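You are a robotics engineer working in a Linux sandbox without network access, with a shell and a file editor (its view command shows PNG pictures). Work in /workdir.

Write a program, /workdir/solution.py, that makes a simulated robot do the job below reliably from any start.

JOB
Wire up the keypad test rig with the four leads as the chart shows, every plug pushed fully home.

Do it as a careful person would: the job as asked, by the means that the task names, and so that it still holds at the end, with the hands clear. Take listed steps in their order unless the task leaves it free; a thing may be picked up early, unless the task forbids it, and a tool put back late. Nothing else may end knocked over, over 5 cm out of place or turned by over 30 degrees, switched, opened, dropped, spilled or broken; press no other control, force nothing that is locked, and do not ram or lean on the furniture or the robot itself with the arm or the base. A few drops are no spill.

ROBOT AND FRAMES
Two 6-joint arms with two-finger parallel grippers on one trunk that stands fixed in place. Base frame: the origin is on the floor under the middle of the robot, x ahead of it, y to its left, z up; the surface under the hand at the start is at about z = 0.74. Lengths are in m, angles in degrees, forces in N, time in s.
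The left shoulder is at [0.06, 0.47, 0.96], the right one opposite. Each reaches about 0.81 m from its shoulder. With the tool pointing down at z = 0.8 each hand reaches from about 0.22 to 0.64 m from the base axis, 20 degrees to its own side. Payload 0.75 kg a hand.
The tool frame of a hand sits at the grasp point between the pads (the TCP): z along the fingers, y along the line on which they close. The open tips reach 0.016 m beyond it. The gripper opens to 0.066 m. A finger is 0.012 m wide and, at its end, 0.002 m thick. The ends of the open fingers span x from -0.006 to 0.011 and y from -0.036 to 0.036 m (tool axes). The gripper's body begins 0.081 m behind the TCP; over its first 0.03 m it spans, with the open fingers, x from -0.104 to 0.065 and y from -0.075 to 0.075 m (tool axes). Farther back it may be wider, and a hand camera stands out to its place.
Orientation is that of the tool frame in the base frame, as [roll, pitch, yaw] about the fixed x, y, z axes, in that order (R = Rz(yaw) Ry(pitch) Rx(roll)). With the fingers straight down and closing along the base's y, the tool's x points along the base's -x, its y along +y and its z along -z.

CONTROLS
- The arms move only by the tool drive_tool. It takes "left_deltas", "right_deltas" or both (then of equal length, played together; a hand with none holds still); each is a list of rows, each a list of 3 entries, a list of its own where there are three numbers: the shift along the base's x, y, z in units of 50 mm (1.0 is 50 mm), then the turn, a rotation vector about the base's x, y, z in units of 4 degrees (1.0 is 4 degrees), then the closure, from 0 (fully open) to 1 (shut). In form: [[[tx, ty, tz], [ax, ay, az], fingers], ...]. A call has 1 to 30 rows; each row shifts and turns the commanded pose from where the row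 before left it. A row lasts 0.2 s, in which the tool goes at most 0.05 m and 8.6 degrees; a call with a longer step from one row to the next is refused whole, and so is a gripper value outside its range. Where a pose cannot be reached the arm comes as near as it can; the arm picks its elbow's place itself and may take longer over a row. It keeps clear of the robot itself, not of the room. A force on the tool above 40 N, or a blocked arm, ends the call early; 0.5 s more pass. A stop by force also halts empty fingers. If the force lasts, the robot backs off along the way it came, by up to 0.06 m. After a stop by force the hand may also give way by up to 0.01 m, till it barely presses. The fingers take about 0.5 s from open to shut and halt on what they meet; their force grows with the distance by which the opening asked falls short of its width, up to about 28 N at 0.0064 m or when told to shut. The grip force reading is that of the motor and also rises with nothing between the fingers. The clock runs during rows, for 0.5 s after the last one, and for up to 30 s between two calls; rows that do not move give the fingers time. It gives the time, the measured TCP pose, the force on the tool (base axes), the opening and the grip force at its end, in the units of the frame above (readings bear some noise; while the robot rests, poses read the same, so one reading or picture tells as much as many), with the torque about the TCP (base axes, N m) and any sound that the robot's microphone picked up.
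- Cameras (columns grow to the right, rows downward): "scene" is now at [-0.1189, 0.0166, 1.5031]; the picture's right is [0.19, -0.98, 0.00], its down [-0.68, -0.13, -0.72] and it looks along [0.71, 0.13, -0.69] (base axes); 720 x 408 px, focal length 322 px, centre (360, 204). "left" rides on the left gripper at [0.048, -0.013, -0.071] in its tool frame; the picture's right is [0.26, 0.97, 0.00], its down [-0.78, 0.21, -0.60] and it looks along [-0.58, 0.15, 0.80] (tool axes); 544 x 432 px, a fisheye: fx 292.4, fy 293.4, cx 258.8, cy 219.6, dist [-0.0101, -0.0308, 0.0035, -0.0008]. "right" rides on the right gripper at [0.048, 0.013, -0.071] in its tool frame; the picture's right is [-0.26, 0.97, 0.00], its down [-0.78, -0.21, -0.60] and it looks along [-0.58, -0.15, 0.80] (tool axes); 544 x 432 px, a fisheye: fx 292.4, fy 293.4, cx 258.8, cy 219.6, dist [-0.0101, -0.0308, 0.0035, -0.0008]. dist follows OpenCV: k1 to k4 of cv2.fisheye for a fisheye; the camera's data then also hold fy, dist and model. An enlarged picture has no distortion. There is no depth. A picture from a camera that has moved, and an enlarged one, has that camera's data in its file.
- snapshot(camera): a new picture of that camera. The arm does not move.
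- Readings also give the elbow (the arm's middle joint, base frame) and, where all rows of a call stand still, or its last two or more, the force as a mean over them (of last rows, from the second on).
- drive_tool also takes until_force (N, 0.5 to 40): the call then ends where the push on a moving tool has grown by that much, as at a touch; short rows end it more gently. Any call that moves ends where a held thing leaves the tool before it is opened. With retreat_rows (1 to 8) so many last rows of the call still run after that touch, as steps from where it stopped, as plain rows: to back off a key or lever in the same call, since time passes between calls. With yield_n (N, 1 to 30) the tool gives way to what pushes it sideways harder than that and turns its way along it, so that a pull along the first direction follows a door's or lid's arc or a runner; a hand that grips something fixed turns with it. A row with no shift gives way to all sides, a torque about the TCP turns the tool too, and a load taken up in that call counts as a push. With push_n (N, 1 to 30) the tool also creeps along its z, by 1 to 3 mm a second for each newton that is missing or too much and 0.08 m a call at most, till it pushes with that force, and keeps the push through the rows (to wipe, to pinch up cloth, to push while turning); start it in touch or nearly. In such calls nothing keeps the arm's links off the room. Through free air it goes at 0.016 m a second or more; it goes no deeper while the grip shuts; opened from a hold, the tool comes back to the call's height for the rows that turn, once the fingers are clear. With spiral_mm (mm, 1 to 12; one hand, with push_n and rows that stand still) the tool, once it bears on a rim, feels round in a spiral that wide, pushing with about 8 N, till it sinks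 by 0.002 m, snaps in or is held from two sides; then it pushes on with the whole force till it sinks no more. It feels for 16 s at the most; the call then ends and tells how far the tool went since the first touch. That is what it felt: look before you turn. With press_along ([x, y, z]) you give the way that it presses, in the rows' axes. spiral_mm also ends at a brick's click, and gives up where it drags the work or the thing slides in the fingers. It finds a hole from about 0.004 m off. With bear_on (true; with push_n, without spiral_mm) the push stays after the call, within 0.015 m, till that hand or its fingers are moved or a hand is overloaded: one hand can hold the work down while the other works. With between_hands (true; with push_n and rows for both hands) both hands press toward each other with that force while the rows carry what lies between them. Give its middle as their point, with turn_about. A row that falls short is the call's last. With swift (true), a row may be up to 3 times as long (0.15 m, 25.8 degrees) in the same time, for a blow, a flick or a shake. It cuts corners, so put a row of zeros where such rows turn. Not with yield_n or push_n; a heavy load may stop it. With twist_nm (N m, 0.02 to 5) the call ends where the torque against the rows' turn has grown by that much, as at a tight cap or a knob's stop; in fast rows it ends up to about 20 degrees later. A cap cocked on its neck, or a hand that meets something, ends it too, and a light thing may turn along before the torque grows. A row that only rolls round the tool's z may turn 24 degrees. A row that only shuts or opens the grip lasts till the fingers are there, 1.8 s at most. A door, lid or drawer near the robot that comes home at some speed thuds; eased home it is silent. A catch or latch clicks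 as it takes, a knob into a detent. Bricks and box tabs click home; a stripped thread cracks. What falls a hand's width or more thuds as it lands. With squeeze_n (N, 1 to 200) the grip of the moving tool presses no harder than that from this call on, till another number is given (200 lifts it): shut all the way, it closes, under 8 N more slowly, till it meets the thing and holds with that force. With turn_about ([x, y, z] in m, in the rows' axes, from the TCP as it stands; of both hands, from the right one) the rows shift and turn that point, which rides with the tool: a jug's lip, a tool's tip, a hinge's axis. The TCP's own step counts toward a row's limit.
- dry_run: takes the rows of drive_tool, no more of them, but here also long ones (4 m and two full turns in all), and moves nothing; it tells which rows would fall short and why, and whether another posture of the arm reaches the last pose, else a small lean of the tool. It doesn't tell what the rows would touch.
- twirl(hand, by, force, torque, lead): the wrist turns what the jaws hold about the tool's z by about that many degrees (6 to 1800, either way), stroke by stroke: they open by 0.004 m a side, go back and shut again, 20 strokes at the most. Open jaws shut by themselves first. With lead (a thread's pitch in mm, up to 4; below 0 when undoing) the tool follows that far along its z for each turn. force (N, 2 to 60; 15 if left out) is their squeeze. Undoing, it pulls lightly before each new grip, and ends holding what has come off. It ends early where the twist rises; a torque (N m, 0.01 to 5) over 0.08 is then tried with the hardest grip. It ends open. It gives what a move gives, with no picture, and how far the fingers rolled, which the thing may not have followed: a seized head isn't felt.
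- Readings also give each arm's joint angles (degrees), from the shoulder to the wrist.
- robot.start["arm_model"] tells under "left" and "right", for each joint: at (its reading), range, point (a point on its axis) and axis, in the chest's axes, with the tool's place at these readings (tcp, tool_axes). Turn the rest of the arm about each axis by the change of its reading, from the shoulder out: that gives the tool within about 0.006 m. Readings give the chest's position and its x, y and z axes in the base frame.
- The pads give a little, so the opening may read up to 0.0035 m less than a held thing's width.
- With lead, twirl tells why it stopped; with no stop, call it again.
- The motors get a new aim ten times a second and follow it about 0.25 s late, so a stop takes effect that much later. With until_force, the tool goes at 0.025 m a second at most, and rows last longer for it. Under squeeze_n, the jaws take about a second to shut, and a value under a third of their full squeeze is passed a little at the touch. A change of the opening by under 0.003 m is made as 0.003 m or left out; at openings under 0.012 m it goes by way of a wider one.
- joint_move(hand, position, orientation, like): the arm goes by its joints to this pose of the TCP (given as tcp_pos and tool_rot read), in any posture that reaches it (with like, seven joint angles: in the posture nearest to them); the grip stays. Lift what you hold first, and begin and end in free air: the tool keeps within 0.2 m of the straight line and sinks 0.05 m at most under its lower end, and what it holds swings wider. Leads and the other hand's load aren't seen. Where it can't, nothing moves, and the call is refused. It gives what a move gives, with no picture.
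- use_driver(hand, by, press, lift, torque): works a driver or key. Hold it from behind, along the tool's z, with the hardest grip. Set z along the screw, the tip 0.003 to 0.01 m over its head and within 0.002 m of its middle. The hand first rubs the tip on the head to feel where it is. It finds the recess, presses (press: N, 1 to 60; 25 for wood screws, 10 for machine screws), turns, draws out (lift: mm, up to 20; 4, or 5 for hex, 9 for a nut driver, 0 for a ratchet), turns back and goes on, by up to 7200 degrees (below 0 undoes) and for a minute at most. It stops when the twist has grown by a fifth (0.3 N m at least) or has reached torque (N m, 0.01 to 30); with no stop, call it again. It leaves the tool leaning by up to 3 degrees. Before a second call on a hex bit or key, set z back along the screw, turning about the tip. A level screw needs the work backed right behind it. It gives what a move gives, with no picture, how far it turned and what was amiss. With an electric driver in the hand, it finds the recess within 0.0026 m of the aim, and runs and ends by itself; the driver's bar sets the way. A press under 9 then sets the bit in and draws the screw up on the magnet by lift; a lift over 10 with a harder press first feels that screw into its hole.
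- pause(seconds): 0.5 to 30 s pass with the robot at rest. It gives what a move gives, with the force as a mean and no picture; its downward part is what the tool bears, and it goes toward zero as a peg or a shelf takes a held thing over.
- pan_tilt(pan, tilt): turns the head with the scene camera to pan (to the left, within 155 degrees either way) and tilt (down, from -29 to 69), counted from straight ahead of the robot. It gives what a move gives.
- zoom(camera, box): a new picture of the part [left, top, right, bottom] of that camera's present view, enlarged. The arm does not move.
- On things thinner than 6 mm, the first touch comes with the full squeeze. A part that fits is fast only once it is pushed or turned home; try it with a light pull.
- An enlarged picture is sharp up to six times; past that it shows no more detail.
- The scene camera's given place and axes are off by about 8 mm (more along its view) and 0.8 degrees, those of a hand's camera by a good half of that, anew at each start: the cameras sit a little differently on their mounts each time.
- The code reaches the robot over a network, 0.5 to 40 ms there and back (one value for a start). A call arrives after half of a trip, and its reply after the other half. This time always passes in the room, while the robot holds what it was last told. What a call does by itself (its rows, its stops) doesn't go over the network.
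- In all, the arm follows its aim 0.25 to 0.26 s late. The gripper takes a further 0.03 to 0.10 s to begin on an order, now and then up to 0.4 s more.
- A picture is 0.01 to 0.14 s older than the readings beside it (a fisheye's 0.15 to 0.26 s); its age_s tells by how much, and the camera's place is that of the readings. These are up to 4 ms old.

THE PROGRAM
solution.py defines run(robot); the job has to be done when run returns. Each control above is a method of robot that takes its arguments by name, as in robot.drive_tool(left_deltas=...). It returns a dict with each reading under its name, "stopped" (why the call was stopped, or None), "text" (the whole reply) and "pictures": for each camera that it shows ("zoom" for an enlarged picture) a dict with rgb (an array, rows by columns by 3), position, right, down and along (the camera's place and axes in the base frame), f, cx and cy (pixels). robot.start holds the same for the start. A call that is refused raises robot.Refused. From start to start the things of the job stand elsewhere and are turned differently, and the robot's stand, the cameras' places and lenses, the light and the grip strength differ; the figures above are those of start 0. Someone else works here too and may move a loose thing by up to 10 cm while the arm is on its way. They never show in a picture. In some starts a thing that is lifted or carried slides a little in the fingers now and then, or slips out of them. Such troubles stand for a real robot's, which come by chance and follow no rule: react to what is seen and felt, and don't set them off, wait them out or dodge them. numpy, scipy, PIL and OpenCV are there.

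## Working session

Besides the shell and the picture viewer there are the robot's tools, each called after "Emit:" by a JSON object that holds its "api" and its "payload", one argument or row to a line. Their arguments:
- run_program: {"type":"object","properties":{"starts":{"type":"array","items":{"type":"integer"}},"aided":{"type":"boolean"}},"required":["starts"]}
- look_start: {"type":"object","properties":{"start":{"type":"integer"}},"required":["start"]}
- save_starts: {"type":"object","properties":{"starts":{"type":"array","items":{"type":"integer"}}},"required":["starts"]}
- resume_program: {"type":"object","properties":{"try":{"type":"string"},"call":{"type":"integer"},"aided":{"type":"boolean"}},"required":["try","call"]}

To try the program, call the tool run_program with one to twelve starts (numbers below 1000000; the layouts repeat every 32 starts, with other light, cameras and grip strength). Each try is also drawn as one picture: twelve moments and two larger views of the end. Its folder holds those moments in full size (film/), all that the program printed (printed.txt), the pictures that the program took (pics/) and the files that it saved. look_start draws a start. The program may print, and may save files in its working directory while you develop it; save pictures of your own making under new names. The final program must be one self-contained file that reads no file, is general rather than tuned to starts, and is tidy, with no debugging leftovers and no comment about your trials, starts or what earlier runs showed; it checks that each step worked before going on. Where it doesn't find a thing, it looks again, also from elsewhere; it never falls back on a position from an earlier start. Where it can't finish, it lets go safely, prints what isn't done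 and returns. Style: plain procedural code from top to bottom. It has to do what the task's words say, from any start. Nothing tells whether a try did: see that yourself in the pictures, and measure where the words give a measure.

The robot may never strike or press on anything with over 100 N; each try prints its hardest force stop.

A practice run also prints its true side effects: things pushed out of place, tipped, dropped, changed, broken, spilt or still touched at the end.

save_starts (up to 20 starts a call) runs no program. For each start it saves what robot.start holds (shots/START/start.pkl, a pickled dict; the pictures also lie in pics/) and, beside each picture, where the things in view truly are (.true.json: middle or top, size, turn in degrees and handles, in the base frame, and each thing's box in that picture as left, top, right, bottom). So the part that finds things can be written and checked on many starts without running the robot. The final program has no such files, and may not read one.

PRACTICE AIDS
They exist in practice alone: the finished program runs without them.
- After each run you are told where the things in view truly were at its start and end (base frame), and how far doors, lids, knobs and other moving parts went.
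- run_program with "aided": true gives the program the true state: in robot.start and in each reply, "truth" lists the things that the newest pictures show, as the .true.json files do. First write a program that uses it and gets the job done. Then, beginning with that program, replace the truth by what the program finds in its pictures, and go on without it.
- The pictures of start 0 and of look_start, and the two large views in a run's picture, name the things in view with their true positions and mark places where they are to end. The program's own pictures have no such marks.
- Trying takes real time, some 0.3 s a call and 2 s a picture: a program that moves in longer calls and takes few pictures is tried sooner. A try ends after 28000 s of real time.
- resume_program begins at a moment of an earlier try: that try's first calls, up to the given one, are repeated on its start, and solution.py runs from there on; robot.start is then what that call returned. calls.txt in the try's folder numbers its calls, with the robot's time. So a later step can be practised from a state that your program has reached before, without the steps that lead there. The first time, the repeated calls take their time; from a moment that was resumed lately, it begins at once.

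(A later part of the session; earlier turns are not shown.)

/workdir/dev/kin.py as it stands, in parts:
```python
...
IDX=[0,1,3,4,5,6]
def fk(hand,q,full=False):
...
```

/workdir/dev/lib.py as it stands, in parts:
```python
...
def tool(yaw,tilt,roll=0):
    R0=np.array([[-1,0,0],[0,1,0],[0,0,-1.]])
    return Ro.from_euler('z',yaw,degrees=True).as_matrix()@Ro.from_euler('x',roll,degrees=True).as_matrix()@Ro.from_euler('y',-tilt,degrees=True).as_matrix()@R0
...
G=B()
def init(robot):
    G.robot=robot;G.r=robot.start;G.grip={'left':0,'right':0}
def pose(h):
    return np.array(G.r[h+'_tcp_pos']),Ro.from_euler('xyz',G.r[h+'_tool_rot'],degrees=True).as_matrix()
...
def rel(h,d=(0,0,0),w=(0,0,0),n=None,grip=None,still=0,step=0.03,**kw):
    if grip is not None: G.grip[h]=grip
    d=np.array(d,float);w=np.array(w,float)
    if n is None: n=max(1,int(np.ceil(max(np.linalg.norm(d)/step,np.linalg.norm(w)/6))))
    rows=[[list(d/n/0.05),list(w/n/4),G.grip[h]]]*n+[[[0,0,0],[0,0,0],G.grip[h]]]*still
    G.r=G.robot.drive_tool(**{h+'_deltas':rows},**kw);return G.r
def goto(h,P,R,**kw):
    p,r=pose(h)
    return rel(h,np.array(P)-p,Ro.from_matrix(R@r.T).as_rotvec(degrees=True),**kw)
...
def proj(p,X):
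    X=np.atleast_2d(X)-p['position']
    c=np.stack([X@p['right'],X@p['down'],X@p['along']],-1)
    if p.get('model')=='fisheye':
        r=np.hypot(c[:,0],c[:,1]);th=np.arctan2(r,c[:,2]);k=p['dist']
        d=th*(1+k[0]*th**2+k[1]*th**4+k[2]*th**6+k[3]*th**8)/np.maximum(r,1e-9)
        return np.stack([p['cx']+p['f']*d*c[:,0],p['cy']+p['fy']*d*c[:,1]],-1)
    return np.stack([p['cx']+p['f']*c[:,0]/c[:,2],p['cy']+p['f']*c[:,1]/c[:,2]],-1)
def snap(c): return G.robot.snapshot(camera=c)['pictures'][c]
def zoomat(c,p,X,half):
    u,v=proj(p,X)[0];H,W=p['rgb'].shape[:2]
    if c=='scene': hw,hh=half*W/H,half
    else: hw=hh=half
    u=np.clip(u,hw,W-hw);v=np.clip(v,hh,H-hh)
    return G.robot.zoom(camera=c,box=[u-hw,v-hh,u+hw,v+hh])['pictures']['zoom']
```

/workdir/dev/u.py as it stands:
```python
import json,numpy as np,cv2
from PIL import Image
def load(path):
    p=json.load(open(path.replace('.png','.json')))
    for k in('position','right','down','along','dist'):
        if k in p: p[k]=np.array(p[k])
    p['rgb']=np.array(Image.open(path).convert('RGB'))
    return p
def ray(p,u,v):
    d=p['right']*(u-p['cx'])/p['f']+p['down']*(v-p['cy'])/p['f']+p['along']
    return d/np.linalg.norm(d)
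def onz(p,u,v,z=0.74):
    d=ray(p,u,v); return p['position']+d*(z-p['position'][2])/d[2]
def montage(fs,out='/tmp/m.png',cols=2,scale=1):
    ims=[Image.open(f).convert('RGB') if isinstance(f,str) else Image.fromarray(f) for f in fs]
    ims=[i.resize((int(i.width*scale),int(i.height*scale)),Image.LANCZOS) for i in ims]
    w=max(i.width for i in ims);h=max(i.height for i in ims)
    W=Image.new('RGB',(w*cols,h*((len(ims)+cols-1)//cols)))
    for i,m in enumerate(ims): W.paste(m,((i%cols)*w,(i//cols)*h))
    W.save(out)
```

Emit:
{"api": "run_program", "payload": {
  "starts": [0]
}}

```text
start 0: the program ran to its end; ended at 31 s after 32 calls; force stops 0; side effects: none; picture: runs/005_start0/film.png
truly, at the start (base frame, m): red lead middle [0.485, 0.048, 0.743]; red plug middle [0.476, 0.23, 0.746], turned 3.0 degrees; red plug middle [0.493, -0.133, 0.746], turned -177.0 degrees; yellow lead middle [0.424, 0.209, 0.743]; yellow plug middle [0.448, 0.446, 0.746], turned -6.0 degrees; yellow plug middle [0.4, -0.028, 0.746], turned 175.0 degrees; green lead middle [0.333, 0.155, 0.743]; green plug middle [0.33, 0.394, 0.746], turned 1.0 degrees; green plug middle [0.336, -0.084, 0.746], turned -179.0 degrees; blue lead middle [0.388, 0.122, 0.742]; blue plug middle [0.386, 0.395, 0.746], turned 0.0 degrees; blue plug middle [0.39, -0.151, 0.746], turned -179.0 degrees
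truly, at the end (base frame, m): red lead middle [0.485, 0.048, 0.743]; red plug middle [0.476, 0.23, 0.746], turned 3.0 degrees; red plug middle [0.493, -0.133, 0.746], turned -177.0 degrees; yellow lead middle [0.424, 0.209, 0.743]; yellow plug middle [0.448, 0.446, 0.746], turned -6.0 degrees; yellow plug middle [0.4, -0.028, 0.746], turned 175.0 degrees; green lead middle [0.333, 0.155, 0.743]; green plug middle [0.33, 0.394, 0.746], turned 1.0 degrees; green plug middle [0.336, -0.084, 0.746], turned -179.0 degrees; blue lead middle [0.388, 0.122, 0.742]; blue plug middle [0.386, 0.395, 0.746], turned 0.0 degrees; blue plug middle [0.39, -0.151, 0.746], turned -179.0 degrees; top frame middle [0.46, -0.442, 0.761], turned -90.0 degrees; green membrane middle [0.46, -0.53, 0.757], turned -90.0 degrees; parts rest middle [0.46, -0.53, 0.748], turned -90.0 degrees; blue dome sheet middle [0.46, -0.618, 0.759], turned -90.0 degrees
go t 5.2 [0.4866, 0.3014, 0.8026] [-179.5, 35.1, -179.6] F [-1.6, 0.3, 4.2] gap 0.066 0.0 
go t 6.2 [0.4873, 0.2493, 0.7948] [179.7, 34.8, 179.3] F [-8.2, 6.0, 3.1] gap 0.066 0.0 
go t 7.5 [0.4919, 0.1458, 0.7991] [179.2, 35.1, 179.5] F [-7.4, 7.8, 2.9] gap 0.066 0.2 
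go t 9.7 [0.4041, 0.3229, 0.8812] [-179.2, 29.5, 160.5] F [6.6, -4.3, -3.8] gap 0.066 0.0 
go t 12.6 [0.3812, 0.4193, 0.8039] [-178.6, 26.5, 91.0] F [-6.9, -1.6, 2.3] gap 0.066 0.0 
go t 16.4 [0.3853, 0.3999, 0.8003] [179.1, -1.2, 179.2] F [-8.2, 2.5, 1.8] gap 0.066 0.0 
go t 17.3 [0.3349, 0.3947, 0.7991] [179.8, 0.0, 179.7] F [7.7, -0.9, -4.3] gap 0.066 0.0 
go t 19.5 [0.471, 0.233, 0.796] [179.8, 0.1, -180.0] F [-9.0, 5.8, 2.2] gap 0.066 0.1 
go t 23.2 [0.309, 0.1944, 1.0942] [179.1, 2.6, -89.8] F [0.8, 0.7, -5.1] gap 0.0193 0.2 
go t 25.5 [0.2977, 0.1951, 1.2079] [-129.6, 0.0, -91.2] F [2.2, -7.8, 7.4] gap 0.0193 0.1 
 t 27.3 [0.2981, 0.1956, 1.2082] [-129.2, 0.0, -91.3] F [1.3, -5.9, 3.0] gap 0.0 20.0 
go t 31.2 [0.2973, 0.2008, 1.2007] [-175.9, -33.0, -157.4] F [-7.5, 4.3, -6.7] gap 0.0131 0.0
```

```bash
cd /workdir; python3 -c "
import sys,glob;sys.path.insert(0,'dev')
from u import *
fs=sorted(glob.glob('runs/005_start0/pics/*zoom.png'));print(fs)
montage(fs,cols=3,scale=0.8)
"
```

```text
['runs/005_start0/pics/005_zoom.png', 'runs/005_start0/pics/008_zoom.png', 'runs/005_start0/pics/011_zoom.png', 'runs/005_start0/pics/016_zoom.png', 'runs/005_start0/pics/019_zoom.png', 'runs/005_start0/pics/022_zoom.png', 'runs/005_start0/pics/026_zoom.png', 'runs/005_start0/pics/031_zoom.png', 'runs/005_start0/pics/037_zoom.png']
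```

View /tmp/m.png

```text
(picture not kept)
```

```bash
cd /workdir; ls runs dev; cat > solution.py <<'EOF'
import sys; sys.path.insert(0,'/workdir/dev')
from lib import *
import json
def run(robot):
    init(robot)
    goto('right',[0.3,-0.38,0.98],tool(0,0))
    goto('left',[0.25,0.52,0.98],tool(0,0))
    robot.pan_tilt(pan=12,tilt=47)
    p=snap('scene')
    for y in (0.33,0.07,-0.14):
        zoomat('scene',p,[0.53,y,0.79],p['f']*0.125)
    zoomat('scene',p,[0.72,0.12,0.98],p['f']*0.19)
    log=[]
    def shot(h):
        r=robot.snapshot(camera=h)
        log.append((h,G.r[h+'_joint angles'],G.r[h+'_tcp_pos'],G.r[h+'_tool_rot'],G.r[h+'_contact_force']))
    rng=np.random.default_rng(0)
    for h,ys,home in (('left',(.40,.33,.26,.19,.12,.07),[0.25,0.52,0.98]),('right',(-.2,-.14,-.08,-.03),[0.3,-0.38,0.98])):
        for y in ys:
            for k in range(2):
                x,z,tilt,yaw=((.40,.86,40,0),(.45,.81,rng.uniform(15,35),rng.uniform(-20,20)))[k]
                goto(h,[x,y,z],tool(yaw,tilt));shot(h)
        goto(h,home,tool(0,0))
    json.dump(log,open('log.json','w'))
EOF
```

```text
dev:
__pycache__
kin.py
lib.py
u.py

runs:
002_start1
003_start0
004_start0
005_start0
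```

Emit:
{"api": "run_program", "payload": {
  "starts": [0,7,10]
}}

```text
start 0: the program ran to its end; ended at 43 s after 50 calls; force stops 0; side effects: none; picture: runs/006_start0/film.png
truly, at the start (base frame, m): red lead middle [0.485, 0.048, 0.743]; red plug middle [0.476, 0.23, 0.746], turned 3.0 degrees; red plug middle [0.493, -0.133, 0.746], turned -177.0 degrees; yellow lead middle [0.424, 0.209, 0.743]; yellow plug middle [0.448, 0.446, 0.746], turned -6.0 degrees; yellow plug middle [0.4, -0.028, 0.746], turned 175.0 degrees; green lead middle [0.333, 0.155, 0.743]; green plug middle [0.33, 0.394, 0.746], turned 1.0 degrees; green plug middle [0.336, -0.084, 0.746], turned -179.0 degrees; blue lead middle [0.388, 0.122, 0.742]; blue plug middle [0.386, 0.395, 0.746], turned 0.0 degrees; blue plug middle [0.39, -0.151, 0.746], turned -179.0 degrees
truly, at the end (base frame, m): red lead middle [0.485, 0.048, 0.743]; red plug middle [0.476, 0.23, 0.746], turned 3.0 degrees; red plug middle [0.493, -0.133, 0.746], turned -177.0 degrees; yellow lead middle [0.424, 0.209, 0.743]; yellow plug middle [0.448, 0.446, 0.746], turned -6.0 degrees; yellow plug middle [0.4, -0.028, 0.746], turned 175.0 degrees; green lead middle [0.333, 0.155, 0.743]; green plug middle [0.33, 0.394, 0.746], turned 1.0 degrees; green plug middle [0.336, -0.084, 0.746], turned -179.0 degrees; blue lead middle [0.388, 0.122, 0.742]; blue plug middle [0.386, 0.395, 0.746], turned 0.0 degrees; blue plug middle [0.39, -0.151, 0.746], turned -179.0 degrees; top frame middle [0.46, -0.442, 0.761], turned -90.0 degrees; green membrane middle [0.46, -0.53, 0.757], turned -90.0 degrees; parts rest middle [0.46, -0.53, 0.748], turned -90.0 degrees; blue dome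 sheet middle [0.46, -0.618, 0.759], turned -90.0 degrees

start 7: the program ran to its end; ended at 43 s after 50 calls; force stops 0; side effects: none; picture: runs/006_start7/film.png
truly, at the start (base frame, m): red lead middle [0.426, 0.088, 0.745]; red plug middle [0.406, 0.268, 0.746], turned 14.0 degrees; red plug middle [0.408, -0.09, 0.746], turned 166.0 degrees; yellow lead middle [0.394, 0.12, 0.743]; yellow plug middle [0.435, 0.354, 0.746], turned -5.0 degrees; yellow plug middle [0.365, -0.115, 0.746], turned 179.0 degrees; green lead middle [0.34, 0.111, 0.743]; green plug middle [0.385, 0.346, 0.746], turned -11.0 degrees; green plug middle [0.295, -0.124, 0.746], turned 169.0 degrees; blue lead middle [0.279, 0.27, 0.742]; blue plug middle [0.282, 0.544, 0.746], turned -1.0 degrees; blue plug middle [0.276, -0.003, 0.746], turned 179.0 degrees
truly, at the end (base frame, m): red lead middle [0.426, 0.088, 0.745]; red plug middle [0.406, 0.268, 0.746], turned 14.0 degrees; red plug middle [0.408, -0.09, 0.746], turned 166.0 degrees; yellow lead middle [0.394, 0.12, 0.743]; yellow plug middle [0.435, 0.354, 0.746], turned -5.0 degrees; yellow plug middle [0.365, -0.115, 0.746], turned 179.0 degrees; green lead middle [0.34, 0.111, 0.743]; green plug middle [0.385, 0.346, 0.746], turned -11.0 degrees; green plug middle [0.295, -0.124, 0.746], turned 169.0 degrees; blue lead middle [0.279, 0.27, 0.742]; blue plug middle [0.282, 0.544, 0.746], turned -1.0 degrees; blue plug middle [0.276, -0.003, 0.746], turned 179.0 degrees; top frame middle [0.41, -0.392, 0.761], turned -90.0 degrees; green membrane middle [0.41, -0.48, 0.757], turned -90.0 degrees; parts rest middle [0.41, -0.48, 0.748], turned -90.0 degrees; blue dome sheet middle [0.41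, -0.568, 0.759], turned -90.0 degrees

start 10: the program ran to its end; ended at 44 s after 50 calls; force stops 0; side effects: none; picture: runs/006_start10/film.png
truly, at the start (base frame, m): red lead middle [0.445, 0.009, 0.743]; red plug middle [0.48, 0.187, 0.746], turned -5.0 degrees; red plug middle [0.416, -0.17, 0.746], turned 174.0 degrees; yellow lead middle [0.432, 0.051, 0.743]; yellow plug middle [0.405, 0.282, 0.746], turned -6.0 degrees; yellow plug middle [0.474, -0.181, 0.746], turned -175.0 degrees; green lead middle [0.424, 0.035, 0.745]; green plug middle [0.47, 0.268, 0.746], turned -1.0 degrees; green plug middle [0.357, -0.193, 0.746], turned 166.0 degrees; blue lead middle [0.279, -0.008, 0.742]; blue plug middle [0.291, 0.265, 0.746], turned -3.0 degrees; blue plug middle [0.265, -0.281, 0.746], turned 177.0 degrees
truly, at the end (base frame, m): red lead middle [0.445, 0.009, 0.743]; red plug middle [0.48, 0.187, 0.746], turned -5.0 degrees; red plug middle [0.416, -0.17, 0.746], turned 174.0 degrees; yellow lead middle [0.432, 0.051, 0.743]; yellow plug middle [0.405, 0.282, 0.746], turned -6.0 degrees; yellow plug middle [0.474, -0.181, 0.746], turned -175.0 degrees; green lead middle [0.424, 0.035, 0.745]; green plug middle [0.47, 0.268, 0.746], turned -1.0 degrees; green plug middle [0.357, -0.193, 0.746], turned 166.0 degrees; blue lead middle [0.279, -0.008, 0.742]; blue plug middle [0.291, 0.265, 0.746], turned -3.0 degrees; blue plug middle [0.265, -0.281, 0.746], turned 177.0 degrees; top frame middle [0.46, -0.442, 0.761], turned -90.0 degrees; green membrane middle [0.46, -0.53, 0.757], turned -90.0 degrees; parts rest middle [0.46, -0.53, 0.748], turned -90.0 degrees; blue dome sheet middle [0.46, -0.618, 0.759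], turned -90.0 degrees
```

```bash
cd /workdir; python3 -c "
import sys,glob,json;sys.path.insert(0,'dev')
from u import *
for i in range(16):
    for c in ('scene','left','right'):
        for t in json.load(open(f'shots/{i}/pics/000_{c}.true.json'))['things']:
            if t['name'] in('top frame','green membrane'): print(i,t['name'],t['centre'],t['yaw'])
fs=[]
for s in (0,7,10): fs+=sorted(glob.glob(f'runs/006_start{s}/pics/*zoom.png'))
montage(fs,cols=4,scale=0.55)
" | uniq
```

```text
6 top frame [0.46, -0.442, 0.761] -90.0
9 top frame [0.41, -0.442, 0.761] -90.0
```

View /tmp/m.png

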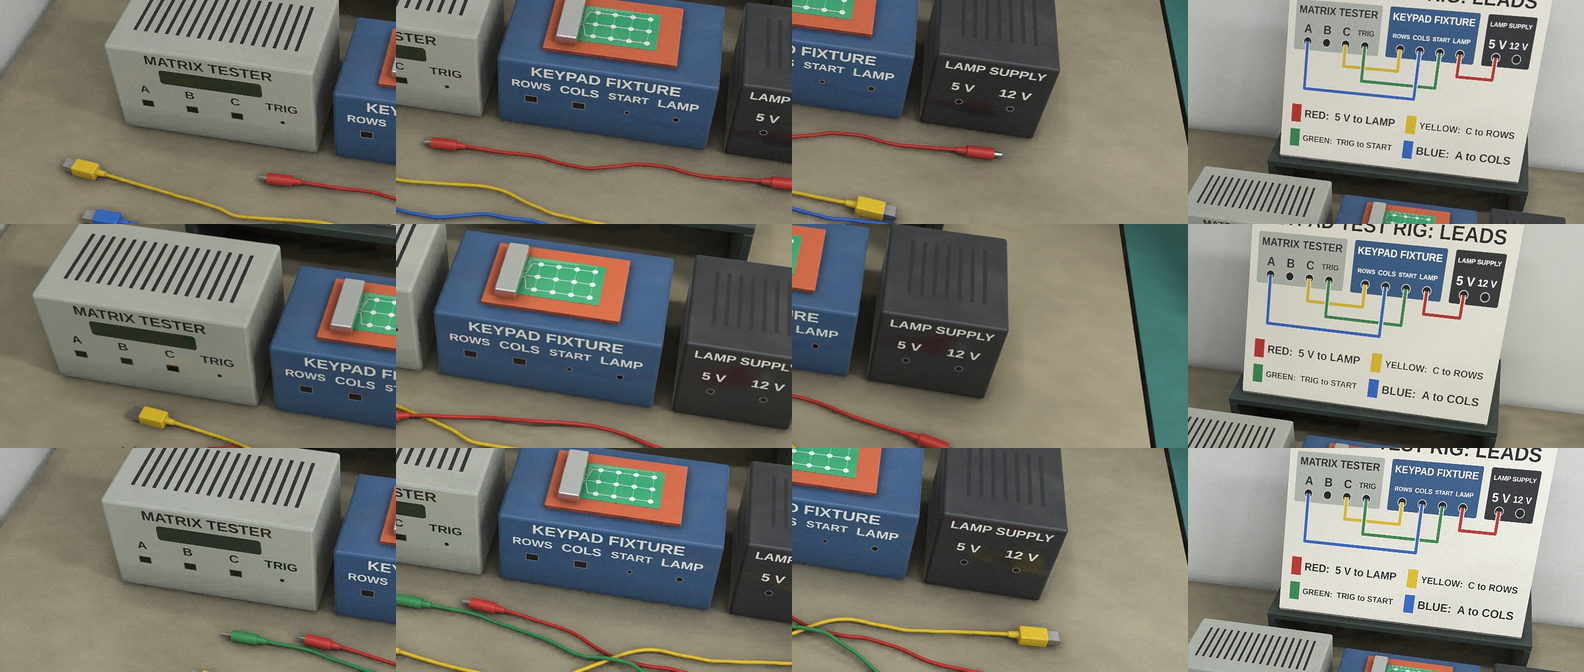

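```bash
cd /workdir; cat > dev/reg0.py <<'EOF'
import sys,glob,json,pickle;sys.path.insert(0,'/workdir/dev')
from u import *
from lib import proj,Ro
from scipy.optimize import least_squares
np.set_printoptions(precision=4,suppress=True,linewidth=200)
RES=0.0005;Y0=0.46;Z0=0.88;W=1400;H=300
def grid(x):
    v,u=np.mgrid[:H,:W];return np.stack([np.full(u.size,x),Y0-u.ravel()*RES,Z0-v.ravel()*RES],-1)
def rect(p,X):
    uv=proj(p,X).astype(np.float32).reshape(H,W,2)
    return cv2.remap(p['rgb'],uv[...,0],uv[...,1],cv2.INTER_CUBIC)
def hp(im):
    g=np.log(cv2.cvtColor(im,cv2.COLOR_RGB2GRAY).astype(np.float32)+25)
    return cv2.GaussianBlur(g,(0,0),1)-cv2.GaussianBlur(g,(0,0),6)
def moved(p,x):
    R=Ro.from_rotvec(x[:3]).as_matrix();q=dict(p)
    for k in('right','down','along'): q[k]=R@p[k]
    q['position']=p['position']+x[3:];return q
zs=[load(f) for f in sorted(glob.glob('runs/006_start0/pics/*zoom.png'))][:3]
# plane through the foot edges
v,u=np.mgrid[:H,:W];yy=Y0-u.ravel()*RES
X=np.stack([0.5393+(0.4278-yy)*0.0135,yy,Z0-v.ravel()*RES],-1)
T=[rect(p,X) for p in zs];tex=T[0].copy();tex[:,550:]=T[1][:,550:];tex[:,1050:]=T[2][:,1050:]
Image.fromarray(tex).save('/tmp/tex.png')
th=hp(tex)
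mask=np.zeros((H,W),np.uint8);mask[45:225,90:510]=1;mask[100:225,590:1010]=1;mask[80:225,1090:1300]=1
pts=cv2.goodFeaturesToTrack(th,300,0.03,14,mask=mask,blockSize=9).reshape(-1,2).round().astype(int)
P3=np.stack([np.full(len(pts),0.545),Y0-pts[:,0]*RES,Z0-pts[:,1]*RES],-1)
out=[]
for s,off in((0,[0,0,0]),(10,[0,0,0]),(7,[-.05,.05,0])):
    fs=[f for f in sorted(glob.glob(f'runs/006_start{s}/pics/*.png'))[3:] if 'left' in f or 'right' in f]
    log=json.load(open(f'runs/006_start{s}/log.json'))
    for f,l in zip(fs,log):
        p0=load(f);p0['position']=p0['position']-off;p=p0;x=np.zeros(6)
        for it,S in enumerate((60,20,6,4)):
            im=hp(rect(p,grid(0.545)));pad=cv2.copyMakeBorder(im,80,80,80,80,cv2.BORDER_CONSTANT)
            A=[];Bq=[];I=[];h=12 if it else 18
            for i,(a,b) in enumerate(pts):
                t=th[b-h:b+h+1,a-h:a+h+1];w=pad[b+80-h-S:b+80+h+S+1,a+80-h-S:a+80+h+S+1]
                if w.std()<0.005: continue
                c=cv2.matchTemplate(w,t,cv2.TM_CCOEFF_NORMED);_,m,_,(i0,j0)=cv2.minMaxLoc(c)
                if m<(0.75 if it<2 else 0.85) or min(i0,j0)==0 or max(i0,j0)==2*S: continue
                dx=.5*(c[j0,i0-1]-c[j0,i0+1])/(c[j0,i0-1]-2*m+c[j0,i0+1]);dy=.5*(c[j0-1,i0]-c[j0+1,i0])/(c[j0-1,i0]-2*m+c[j0+1,i0])
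                I.append(i);Bq.append(P3[i]+[0,-(i0-S+dx)*RES,-(j0-S+dy)*RES])
            if len(I)<6: break
            I=np.array(I);Bq=np.array(Bq)
            if it==0:
                d=Bq-P3[I];n=(np.linalg.norm(d[:,None]-d[None],axis=2)<0.005);k=n[n.sum(1).argmax()];I=I[k];Bq=Bq[k]
            uv=proj(p,Bq)
            r=least_squares(lambda x:np.r_[(proj(moved(p0,x),P3[I])-uv).ravel(),x[:3]/.08,x[3:]/.015],x,loss='cauchy',f_scale=1.5);x=r.x;p=moved(p0,x)
        else:
            e=np.linalg.norm(proj(p,P3[I])-uv,axis=1);k=e<2
            print(s,l[0],l[2],len(I),k.sum(),'%.2f'%np.median(e),np.degrees(x[:3]).round(1),(x[3:]*1000).round(1))
            if k.sum()>12: out.append(dict(s=s,f=f,log=l,off=off,p0={a:b for a,b in p0.items() if a!='rgb'},x=x,I=I[k],uv=uv[k]))
pickle.dump((P3,pts,out),open('/tmp/reg0.pkl','wb'))
EOF
python3 dev/reg0.py
```

```text
0 left [0.4451, 0.3977, 0.8071] 22 22 0.15 [-2.2  1.5  3.6] [20.   3.1  2.8]
0 left [0.4057, 0.3325, 0.8579] 29 29 0.22 [-1.3  1.2  4.5] [23.7 10.7 -1.7]
0 left [0.4453, 0.3308, 0.8121] 22 22 0.27 [-0.6  0.4  2.8] [19.6 10.4  0.4]
0 left [0.4059, 0.2598, 0.8565] 58 58 0.20 [-0.9  1.3  4.2] [24.1  9.9 -1.8]
0 left [0.4434, 0.2607, 0.8121] 32 32 0.26 [-0.6  1.3  4.3] [23.1  9.9  0.5]
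0 left [0.4026, 0.1935, 0.8528] 36 36 0.15 [-0.9  1.7  3.3] [23.5 14.5 -6.3]
0 left [0.4488, 0.1889, 0.8156] 30 30 0.25 [-0.6  0.9  4.2] [20.2  8.3  0.9]
0 left [0.4015, 0.1221, 0.852] 33 33 0.15 [-0.8  2.   3.8] [25.9 11.8 -3.7]
0 left [0.4485, 0.1179, 0.8166] 33 33 0.19 [-0.6  1.2  2.7] [19.9  5.7  1.1]
0 left [0.4041, 0.0682, 0.8517] 44 44 0.17 [-0.8  3.   4.1] [27.1  9.6 -1.8]
0 left [0.4477, 0.0716, 0.8185] 45 45 0.12 [-0.6  1.5  2.7] [20.4  6.   0.7]
0 right [0.3971, -0.2063, 0.8571] 31 31 0.15 [ 3.1  0.2 -0.3] [3.5 0.2 0.4]
0 right [0.4486, -0.198, 0.8093] 27 27 0.14 [ 2.3 -0.8  0.4] [ 4.1  2.6 -0.9]
0 right [0.4029, -0.1419, 0.8532] 38 38 0.19 [ 2.5 -0.6  1.6] [ 6.7  3.5 -4.8]
0 right [0.4486, -0.1395, 0.817] 29 29 0.21 [ 2.4 -2.1  0.9] [6.7 5.4 1. ]
0 right [0.4002, -0.0818, 0.8459] 37 37 0.23 [2.8 0.8 0.1] [13.7  2.8 -1.5]
0 right [0.4509, -0.0785, 0.8224] 35 35 0.21 [ 2.4 -2.2  0.8] [8.7 4.7 1.6]
0 right [0.4006, -0.0266, 0.8493] 42 42 0.24 [ 3.2  0.6 -0.3] [14.9  4.  -1.2]
0 right [0.4493, -0.0322, 0.8191] 36 36 0.23 [ 2.6 -1.1  1. ] [7.1 6.9 2.6]
10 left [0.3989, 0.4046, 0.8561] 21 21 0.20 [-1.4 -0.4  1.2] [13.7 -9.1  9. ]
10 left [0.4457, 0.3975, 0.8089] 25 25 0.23 [ 1.  -0.7  0.6] [ 9.2 -9.5  8. ]
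10 left [0.4054, 0.3324, 0.8562] 41 41 0.20 [-0.9  0.  -0.4] [15.7 -6.8  1.9]
10 left [0.4448, 0.3279, 0.814] 29 29 0.27 [ 1.  -3.4 -2.1] [ 7.7 -9.6  7. ]
10 left [0.4054, 0.2619, 0.8551] 56 56 0.17 [-0.8 -0.8  1.1] [19.  -5.2 -0.9]
10 left [0.4453, 0.261, 0.8141] 33 33 0.31 [ 1.2 -1.6 -0. ] [ 4.6 -9.7  6.7]
10 left [0.4017, 0.1953, 0.8517] 41 41 0.14 [-0.8 -1.7 -1.4] [14.5 -6.2 -1.7]
10 left [0.4497, 0.1871, 0.8164] 27 27 0.21 [ 0.6 -1.7  0.2] [ 10.  -10.9   3.5]
10 left [0.4023, 0.1199, 0.8572] 52 52 0.15 [-0.6 -1.5 -0.5] [15.3 -6.8 -0.6]
10 left [0.4475, 0.1177, 0.8114] 41 41 0.16 [ 0.9 -4.2  0.5] [  6.3 -13.8   6.1]
10 left [0.4028, 0.0716, 0.8508] 62 62 0.15 [-0.6 -0.6  0.9] [17.4 -9.9  1.3]
10 left [0.4465, 0.0704, 0.8195] 60 60 0.12 [ 0.4 -4.7 -0. ] [  4.4 -15.4   5.6]
10 right [0.4481, -0.1971, 0.812] 14 14 0.14 [-1.7 -0.9 -2.4] [ 16.7 -14.1  -2.8]
10 right [0.4036, -0.1424, 0.8523] 60 60 0.12 [-0.9  0.1 -1.2] [ 18.1 -11.4  -4.7]
10 right [0.4498, -0.1375, 0.8177] 29 29 0.21 [-1.1 -0.6 -0.1] [ 10.5 -11.4   0.1]
10 right [0.4005, -0.0821, 0.8471] 55 55 0.16 [-0.   1.5 -2.2] [ 24.2 -13.4  -3.4]
10 right [0.4484, -0.0773, 0.8214] 35 35 0.23 [-1.3  0.5  0.1] [10.9 -9.9  1.6]
10 right [0.4008, -0.0305, 0.8501] 43 43 0.20 [-0.1  2.6 -2.7] [ 23.6 -12.2  -3.9]
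10 right [0.4483, -0.0292, 0.8216] 35 35 0.22 [-1.   1.2 -0.5] [12.8 -8.7  1.2]
7 left [0.3971, 0.4015, 0.8575] 31 31 0.23 [0.6 0.  1.4] [25.3 16.4 -2.7]
7 left [0.4416, 0.3986, 0.8061] 26 26 0.28 [-0.4 -1.1 -1.3] [23.2 10.  -5.9]
7 left [0.4095, 0.3331, 0.8609] 28 28 0.29 [ 1.6 -0.2 -0.3] [25.1 14.8 -7.6]
7 left [0.4067, 0.2603, 0.8547] 44 44 0.26 [1.7 0.1 1.2] [ 28.9  17.4 -10.3]
7 left [0.4421, 0.2608, 0.8156] 16 16 0.37 [ 2.2 -1.7 -0.7] [23.5 11.3 -5.8]
7 left [0.4505, 0.1877, 0.8152] 20 20 0.27 [ 2.4 -0.4 -0.6] [22.5 11.9 -4.2]
7 left [0.3998, 0.1224, 0.8502] 48 48 0.20 [ 2.5  0.8 -0.7] [28.6 16.  -9.2]
7 left [0.4478, 0.1174, 0.818] 32 32 0.27 [ 1.4 -0.5 -1.8] [22.  10.9 -6.6]
7 left [0.4047, 0.0696, 0.8496] 48 48 0.23 [ 2.2  0.7 -0.3] [25.8 12.2 -8.6]
7 left [0.4468, 0.0711, 0.8194] 34 34 0.19 [ 2.  -0.6 -1.6] [20.2 11.5 -7.1]
7 right [0.4012, -0.1422, 0.8521] 17 17 0.14 [-0.2 -0.7 -2. ] [30.4 -9.3 -4. ]
7 right [0.3999, -0.0812, 0.8514] 33 33 0.19 [-0.3  1.1 -4. ] [32.8 -7.8 -4.7]
7 right [0.4509, -0.0784, 0.8185] 28 28 0.35 [-1.2 -0.6 -1.3] [22.6 -3.3  2.5]
7 right [0.4004, -0.0287, 0.8489] 41 41 0.22 [-0.   1.8 -3.9] [35.  -4.9 -0.8]
7 right [0.4472, -0.0321, 0.8194] 24 24 0.33 [-0.5  0.4 -2. ] [24.6 -2.4  3.6]
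```

View /tmp/tex.png

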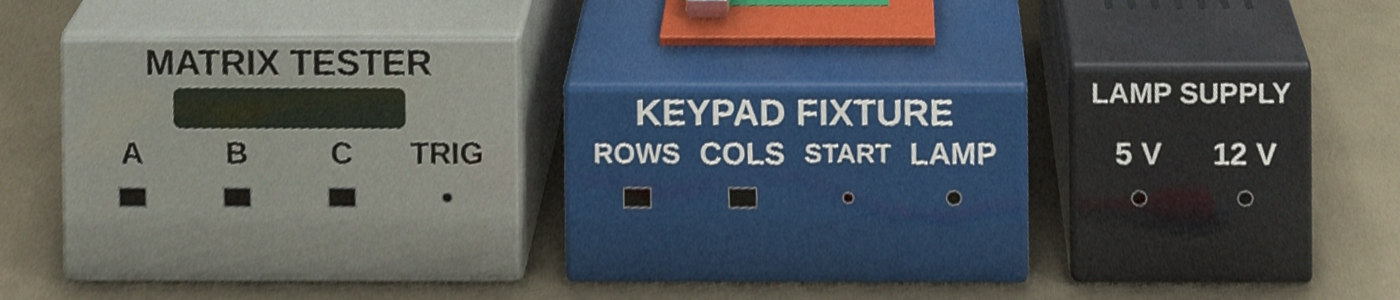

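```bash
cd /workdir; cat > dev/ba0.py <<'EOF'
import sys,pickle;sys.path.insert(0,'/workdir/dev')
from u import *
from lib import proj,Ro
from kin import fk,IDX
from scipy.optimize import least_squares
from scipy.sparse import lil_matrix
np.set_printoptions(precision=2,suppress=True,linewidth=200)
P3,pts,out=pickle.load(open('/tmp/reg0.pkl','rb'))
def moved(p,x):
    R=Ro.from_rotvec(x[:3]).as_matrix();q=dict(p)
    for k in('right','down','along'): q[k]=R@p[k]
    q['position']=p['position']+x[3:];return q
def warp(a,P):
    y=P[:,1]-.14;z=P[:,2]-.78;box=(P[:,1]<.19).astype(int)+(P[:,1]<-.06)
    w=1+a[0]*y+a[1]*z
    return np.stack([.545+np.array([0,a[4],a[5]])[box],.14+(y+a[2]*z)/w,.78+(z*(1+a[3]))/w],-1)
def res(v):
    P=warp(v[:6],P3);r=[]
    for i,o in enumerate(out):
        x=v[6+6*i:12+6*i];r.append(np.r_[(proj(moved(o['p0'],x),P[o['I']])-o['uv']).ravel(),x[:3]/.5,x[3:]/.1])
    return np.concatenate(r)
n=[2*len(o['I'])+6 for o in out];S=lil_matrix((sum(n),6+6*len(out)));k=0
for i,m in enumerate(n): S[k:k+m,:6]=1;S[k:k+m,6+6*i:12+6*i]=1;k+=m
r=least_squares(res,np.r_[np.zeros(6),np.concatenate([o['x'] for o in out])],jac_sparsity=S,loss='soft_l1',f_scale=.3,x_scale='jac',max_nfev=60)
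v=r.x;print(v[:6]*1000,np.median(np.abs(r.fun)))
tex=np.array(Image.open('/tmp/tex.png')).mean(2)
so=[]
for u in(132,237,342,447,637,742,848,953,1139,1245):
    w=tex[186:211,u-16:u+17];m=w<(np.median(w[:,:2])*0+w.min()+12);ys,xs=np.nonzero(m&(np.hypot(*np.mgrid[-12:13,-16:17])<(16 if u in(132,237,342,637,742) else 6)))
    so.append([.545,.46-(u-16+xs.mean())*.0005,.88-(186+ys.mean())*.0005])
so=warp(v[:6],np.array(so));print(so.T*1000,np.diff(so[:,1])*1000)
E=warp(v[:6],np.array([[.545,.46-u*.0005,.88-w*.0005] for u,w in((64,197),(525,197),(566,197),(1028,197),(1071,197),(1311,197),(300,280),(800,281),(1200,282),(300,40),(800,85),(1200,64))]));print(E.T*1000)
for i,o in enumerate(out): o['x']=v[6+6*i:12+6*i]
pickle.dump(out,open('/tmp/ba0.pkl','wb'))
# joint error model
for s in(0,10,7):
  oo=[o for o in out if o['s']==s]
  def f(v,ret=False):
    R=[]
    for o in oo:
        h=o['log'][0];k=4+(h=='right')*12;q=np.array(o['log'][1]);p,T,ax,pt=fk(h,q,True)
        c=o['p0']['position']+o['off'];d=v[k:k+6]
        w=d@ax+T@v[k+6:k+9]+[0,0,0];t=d@np.cross(ax,c-pt)+T@v[k+9:k+12]+v[:3]+v[3]*(c-[.5,.14,.78])
        R.append(np.r_[np.degrees(o['x'][:3]-w),(o['x'][3:]-t)*1000])
    if ret: return np.array(R)
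    return np.r_[(np.array(R)/[.5,.5,.5,1.5,1.5,1.5]).ravel(),v[4:]/np.tile([.03]*6+[.005]*3+[.003]*3,2)]
  v=least_squares(f,np.zeros(28)).x;R=f(v,True)
  print(s,'rig',v[:4]*1000,'L',np.degrees(v[4:13]),v[13:16]*1000,'R',np.degrees(v[16:25]),v[25:]*1000,'rms',R.std(0))
  if s==10:
    for o,r in zip(oo,R):
        h=o['log'][0];p,T,ax,pt=fk(h,np.array(o['log'][1]),True);c=o['p0']['position']+o['off']
        J=np.r_[np.degrees(ax.T),1000*np.cross(ax,c-pt).T]
        print(h,np.array(o['log'][1])[IDX],r,np.degrees(np.linalg.solve(J,r)))
EOF
python3 dev/ba0.py
```

```text
[-6.12  1.03 -8.39  2.56  0.03  0.24] 0.06668430088430455
[[ 545.    545.    545.    545.    545.03  545.03  545.03  545.03  545.24  545.24]
 [ 395.33  341.69  288.94  236.77  140.67   89.05   36.36  -16.57 -109.3  -161.8 ]
 [ 783.11  781.6   781.68  781.33  781.98  781.24  781.22  781.24  780.49  781.16]] [-53.64 -52.74 -52.17 -96.1  -51.62 -52.69 -52.93 -92.73 -52.5 ]
[[ 545.    545.    545.03  545.03  545.24  545.24  545.    545.03  545.24  545.    545.03  545.24]
 [ 428.5   197.51  177.    -53.78  -75.23 -194.82  310.52   60.38 -139.19  309.49   59.56 -140.07]
 [ 781.51  781.5   781.5   781.5   781.5   781.5   739.85  739.41  738.96  860.28  837.62  848.05]]
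0 rig [21.92  1.61  3.97 -0.51] L [-1.16 -0.63  0.6   3.65  0.74 -0.41 -0.27  0.16  0.  ] [1.83 0.38 4.3 ] R [ 0.61 -1.22  1.98 -0.49 -2.75  2.14 -0.02 -0.42  0.09] [ 6.56 -1.89  1.77] rms [0.33 0.7  0.67 2.32 1.48 1.79]
10 rig [23.44 -3.71 13.96  0.28] L [ 1.17 -0.86  1.29 -1.83 -0.18  2.78 -0.61 -0.67 -0.07] [ 8.4  -3.78  6.47] R [-0.32 -0.13  0.47  1.3   1.07 -0.7  -0.04 -0.09  0.03] [11.37 -2.92  7.94] rms [0.62 1.18 0.96 3.84 2.19 2.72]
left [  17.2   -0.7  146.8 -108.2   11.5  122.2] [-0.93  0.13  1.77 -0.24  1.27  6.58] [-0.49 -1.57 -0.12  8.74 -0.54 -7.3 ]
left [  8.8  16.8 123.    8.8  24.5 -18.6] [ 0.48 -0.56  0.69 -1.05 -0.79  1.62] [ 0.36 -0.57  0.45 -1.84 -0.52  2.51]
left [ 32.7   4.8 139.2 -84.8  20.8 110.8] [-0.5   1.35  0.04  2.56  2.58 -0.06] [-1.35  0.21 -0.6   3.3  -1.58 -3.95]
left [ 28.1  17.7 124.6 -49.   21.7  80.2] [ 0.78 -1.81 -1.85 -4.07  0.91  3.4 ] [ 0.71 -1.34  1.51 -5.37 -0.52  3.79]
left [ 43.8  10.9 130.5 -74.3  27.6 109.4] [-0.32  0.95  1.36  6.3   3.79 -2.8 ] [-1.55  0.83 -0.68  1.41 -0.7  -1.14]
left [ 31.1  19.2 123.5 -40.2   8.8  49.4] [ 1.38 -0.63  0.08 -4.58 -0.89  3.09] [ 1.14 -0.92  0.64 -7.62  1.59  7.77]
left [ 52.2  17.7 120.1 -65.5  34.  105.1] [-0.35  0.3  -1.2   2.04  2.65 -4.02] [-0.82  0.34  0.5  -1.41 -1.93  0.26]
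left [ 41.6  25.4 110.6 -39.7  21.6  63.9] [ 0.53 -0.29 -0.04  0.37 -1.39 -0.65] [ 0.32  0.28 -0.37 -1.05  0.57  0.9 ]
left [ 58.5  25.4 105.2 -56.3  41.1  99.2] [-0.16  0.47 -0.5   2.72  1.95 -4.75] [-0.66  0.5   0.21 -0.2  -1.33 -0.24]
left [ 48.   35.8  89.1 -22.9  42.1  60.5] [ 0.34 -2.18 -0.06 -2.94 -4.38  1.05] [ 1.16 -0.37  0.45 -3.44 -0.43  3.45]
left [ 61.6  32.4  93.7 -51.4  45.8  96.1] [-0.15  1.63  0.78  5.31 -0.78 -3.13] [-0.92  0.99 -1.41  2.55 -0.12 -2.04]
left [ 54.6  41.3  79.1 -33.4  49.3  80.3] [ 0.16 -2.14 -0.46 -6.24 -5.09  1.17] [ 1.4  -0.43  0.73 -3.03 -0.23  2.95]
right [ 39.8  24.2 116.9 -62.6  12.6  79.2] [-0.83 -0.47 -0.64 -0.52 -1.2   0.09] [ 0.32 -0.13  0.19 -2.16  1.23  2.37]
right [ 56.8  23.8 109.2 -58.3  39.6 100.5] [ 0.06 -0.    0.27  0.55  1.28 -1.79] [ 0.    0.39 -0.23 -0.24 -0.3   0.09]
right [ 49.2  33.   95.7 -38.1  39.1  81.7] [-0.24 -1.52  1.18 -3.8  -0.61  0.9 ] [ 0.65 -0.78  1.41 -2.84 -0.87  1.91]
right [ 61.2  31.6  95.7 -51.5  45.6  95.4] [ 1.03  0.88 -0.87  6.12 -0.89 -1.57] [-1.06  0.36 -0.41  1.12 -0.98 -0.33]
right [ 53.3  40.5  79.4 -30.1  49.6  79.3] [-0.52 -1.08  1.11 -3.57 -0.18  0.82] [ 0.59 -0.57  0.96 -1.64 -0.47  0.56]
right [ 64.1  38.3  82.4 -47.2  51.1  91.5] [ 0.95  1.8  -1.46  5.12 -0.13 -1.79] [-1.    0.55 -0.9   2.5  -0.27 -0.84]
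right [ 58.5  47.   69.6 -38.9  53.4  85.8] [-0.07 -0.15  0.54 -4.07  1.92  1.86] [ 0.5  -0.32  0.25 -0.17  0.07 -0.  ]
7 rig [28.97  9.67 -2.38  3.96] L [-0.04 -0.39  0.65  1.77  0.5  -2.69 -0.73 -0.6   0.08] [ 1.16 -1.41  3.37] R [-0.73 -1.93  1.26  1.36  1.92 -0.15 -0.03 -0.05  0.04] [ 4.76 -4.75  6.64] rms [0.52 0.87 0.84 2.86 1.55 1.89]
```

```bash
cd /workdir; cat > solution.py <<'EOF'
import sys; sys.path.insert(0,'/workdir/dev')
from lib import *
import json
def run(robot):
    init(robot);h='left'
    log=[]
    P,R=pose(h)
    def cmd(P2,R2,shot=True,tag='',**kw):
        nonlocal P,R
        rel(h,np.array(P2)-P,Ro.from_matrix(R2@R.T).as_rotvec(degrees=True),still=1,**kw);P,R=np.array(P2),R2
        if shot:
            robot.snapshot(camera=h)
            log.append((h,G.r[h+'_joint angles'],G.r[h+'_tcp_pos'],G.r[h+'_tool_rot'],G.r[h+'_contact_force'],list(P),Ro.from_matrix(R).as_rotvec().tolist(),tag))
    C=np.array([0.47,0.13,0.80]);T=tool(0,25)
    cmd(C-[0.05,0,0],T,False)
    cmd(C,T,tag='first')
    for ax in (1,2,0):
        for k in (1,2,3,4,5,4,3,2,1,0,-1,-2,-3,-4,-5,-4,-3,-2,-1,0):
            cmd(C+np.eye(3)[ax]*k*0.002,T,tag='xyz'[ax])
    for dy,dz in ((0,0),(0,0),(1,0),(2,0),(2,1),(2,2),(0,0)):
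        d=np.array([0,dy,dz])*0.001
        cmd(C+d-[0.04,0,0],T,False);cmd(C+d,T,tag='again')
    json.dump(log,open('log.json','w'))
EOF
cat > dev/reg1.py <<'EOF'
import sys,glob,json,pickle;sys.path.insert(0,'/workdir/dev')
src=open('/workdir/dev/reg0.py').read().split("out=[]")[0];exec(src)
def register(p0):
    p=p0;x=np.zeros(6)
    for it,S in enumerate((60,20,6,4)):
        im=hp(rect(p,grid(0.545)));pad=cv2.copyMakeBorder(im,80,80,80,80,cv2.BORDER_CONSTANT)
        Bq=[];I=[];h=12 if it else 18
        for i,(a,b) in enumerate(pts):
            t=th[b-h:b+h+1,a-h:a+h+1];w=pad[b+80-h-S:b+80+h+S+1,a+80-h-S:a+80+h+S+1]
            if w.std()<0.005: continue
            c=cv2.matchTemplate(w,t,cv2.TM_CCOEFF_NORMED);_,m,_,(i0,j0)=cv2.minMaxLoc(c)
            if m<(0.75 if it<2 else 0.85) or min(i0,j0)==0 or max(i0,j0)==2*S: continue
            dx=.5*(c[j0,i0-1]-c[j0,i0+1])/(c[j0,i0-1]-2*m+c[j0,i0+1]);dy=.5*(c[j0-1,i0]-c[j0+1,i0])/(c[j0-1,i0]-2*m+c[j0+1,i0])
            I.append(i);Bq.append(P3[i]+[0,-(i0-S+dx)*RES,-(j0-S+dy)*RES])
        if len(I)<6: return None
        I=np.array(I);Bq=np.array(Bq)
        if it==0:
            d=Bq-P3[I];n=(np.linalg.norm(d[:,None]-d[None],axis=2)<0.005);k=n[n.sum(1).argmax()];I=I[k];Bq=Bq[k]
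        uv=proj(p,Bq)
        r=least_squares(lambda x:np.r_[(proj(moved(p0,x),P3[I])-uv).ravel(),x[:3]/.08,x[3:]/.015],x,loss='cauchy',f_scale=1.5);x=r.x;p=moved(p0,x)
    return x
if __name__=='__main__':
    np.set_printoptions(precision=1,suppress=True,linewidth=200,formatter={'float':lambda v:'%5.1f'%v})
    d=sys.argv[1];log=json.load(open(d+'/log.json'))
    fs=[f for f in sorted(glob.glob(d+'/pics/*.png'))[3:]]
    ref=None
    for f,l in zip(fs,log):
        p0=load(f);x=register(p0)
        if x is None: print('fail');continue
        R=Ro.from_euler('xyz',l[3],degrees=True);P=np.array(l[2])
        Pt=p0['position']+x[3:]+Ro.from_rotvec(x[:3]).apply(P-p0['position']);Rt=Ro.from_rotvec(x[:3])*R
        C=np.array(l[5]);Rc=Ro.from_rotvec(l[6])
        if ref is None: ref=(C,Pt,Rt)
        print(l[7],(C-ref[0])*1000,'read',(P-ref[0])*1000,(R*Rc.inv()).as_rotvec(degrees=True),'true',(Pt-ref[1])*1000,(Rt*ref[2].inv()).as_rotvec(degrees=True),np.array(l[4]))
EOF
```

```text
(no output)
```

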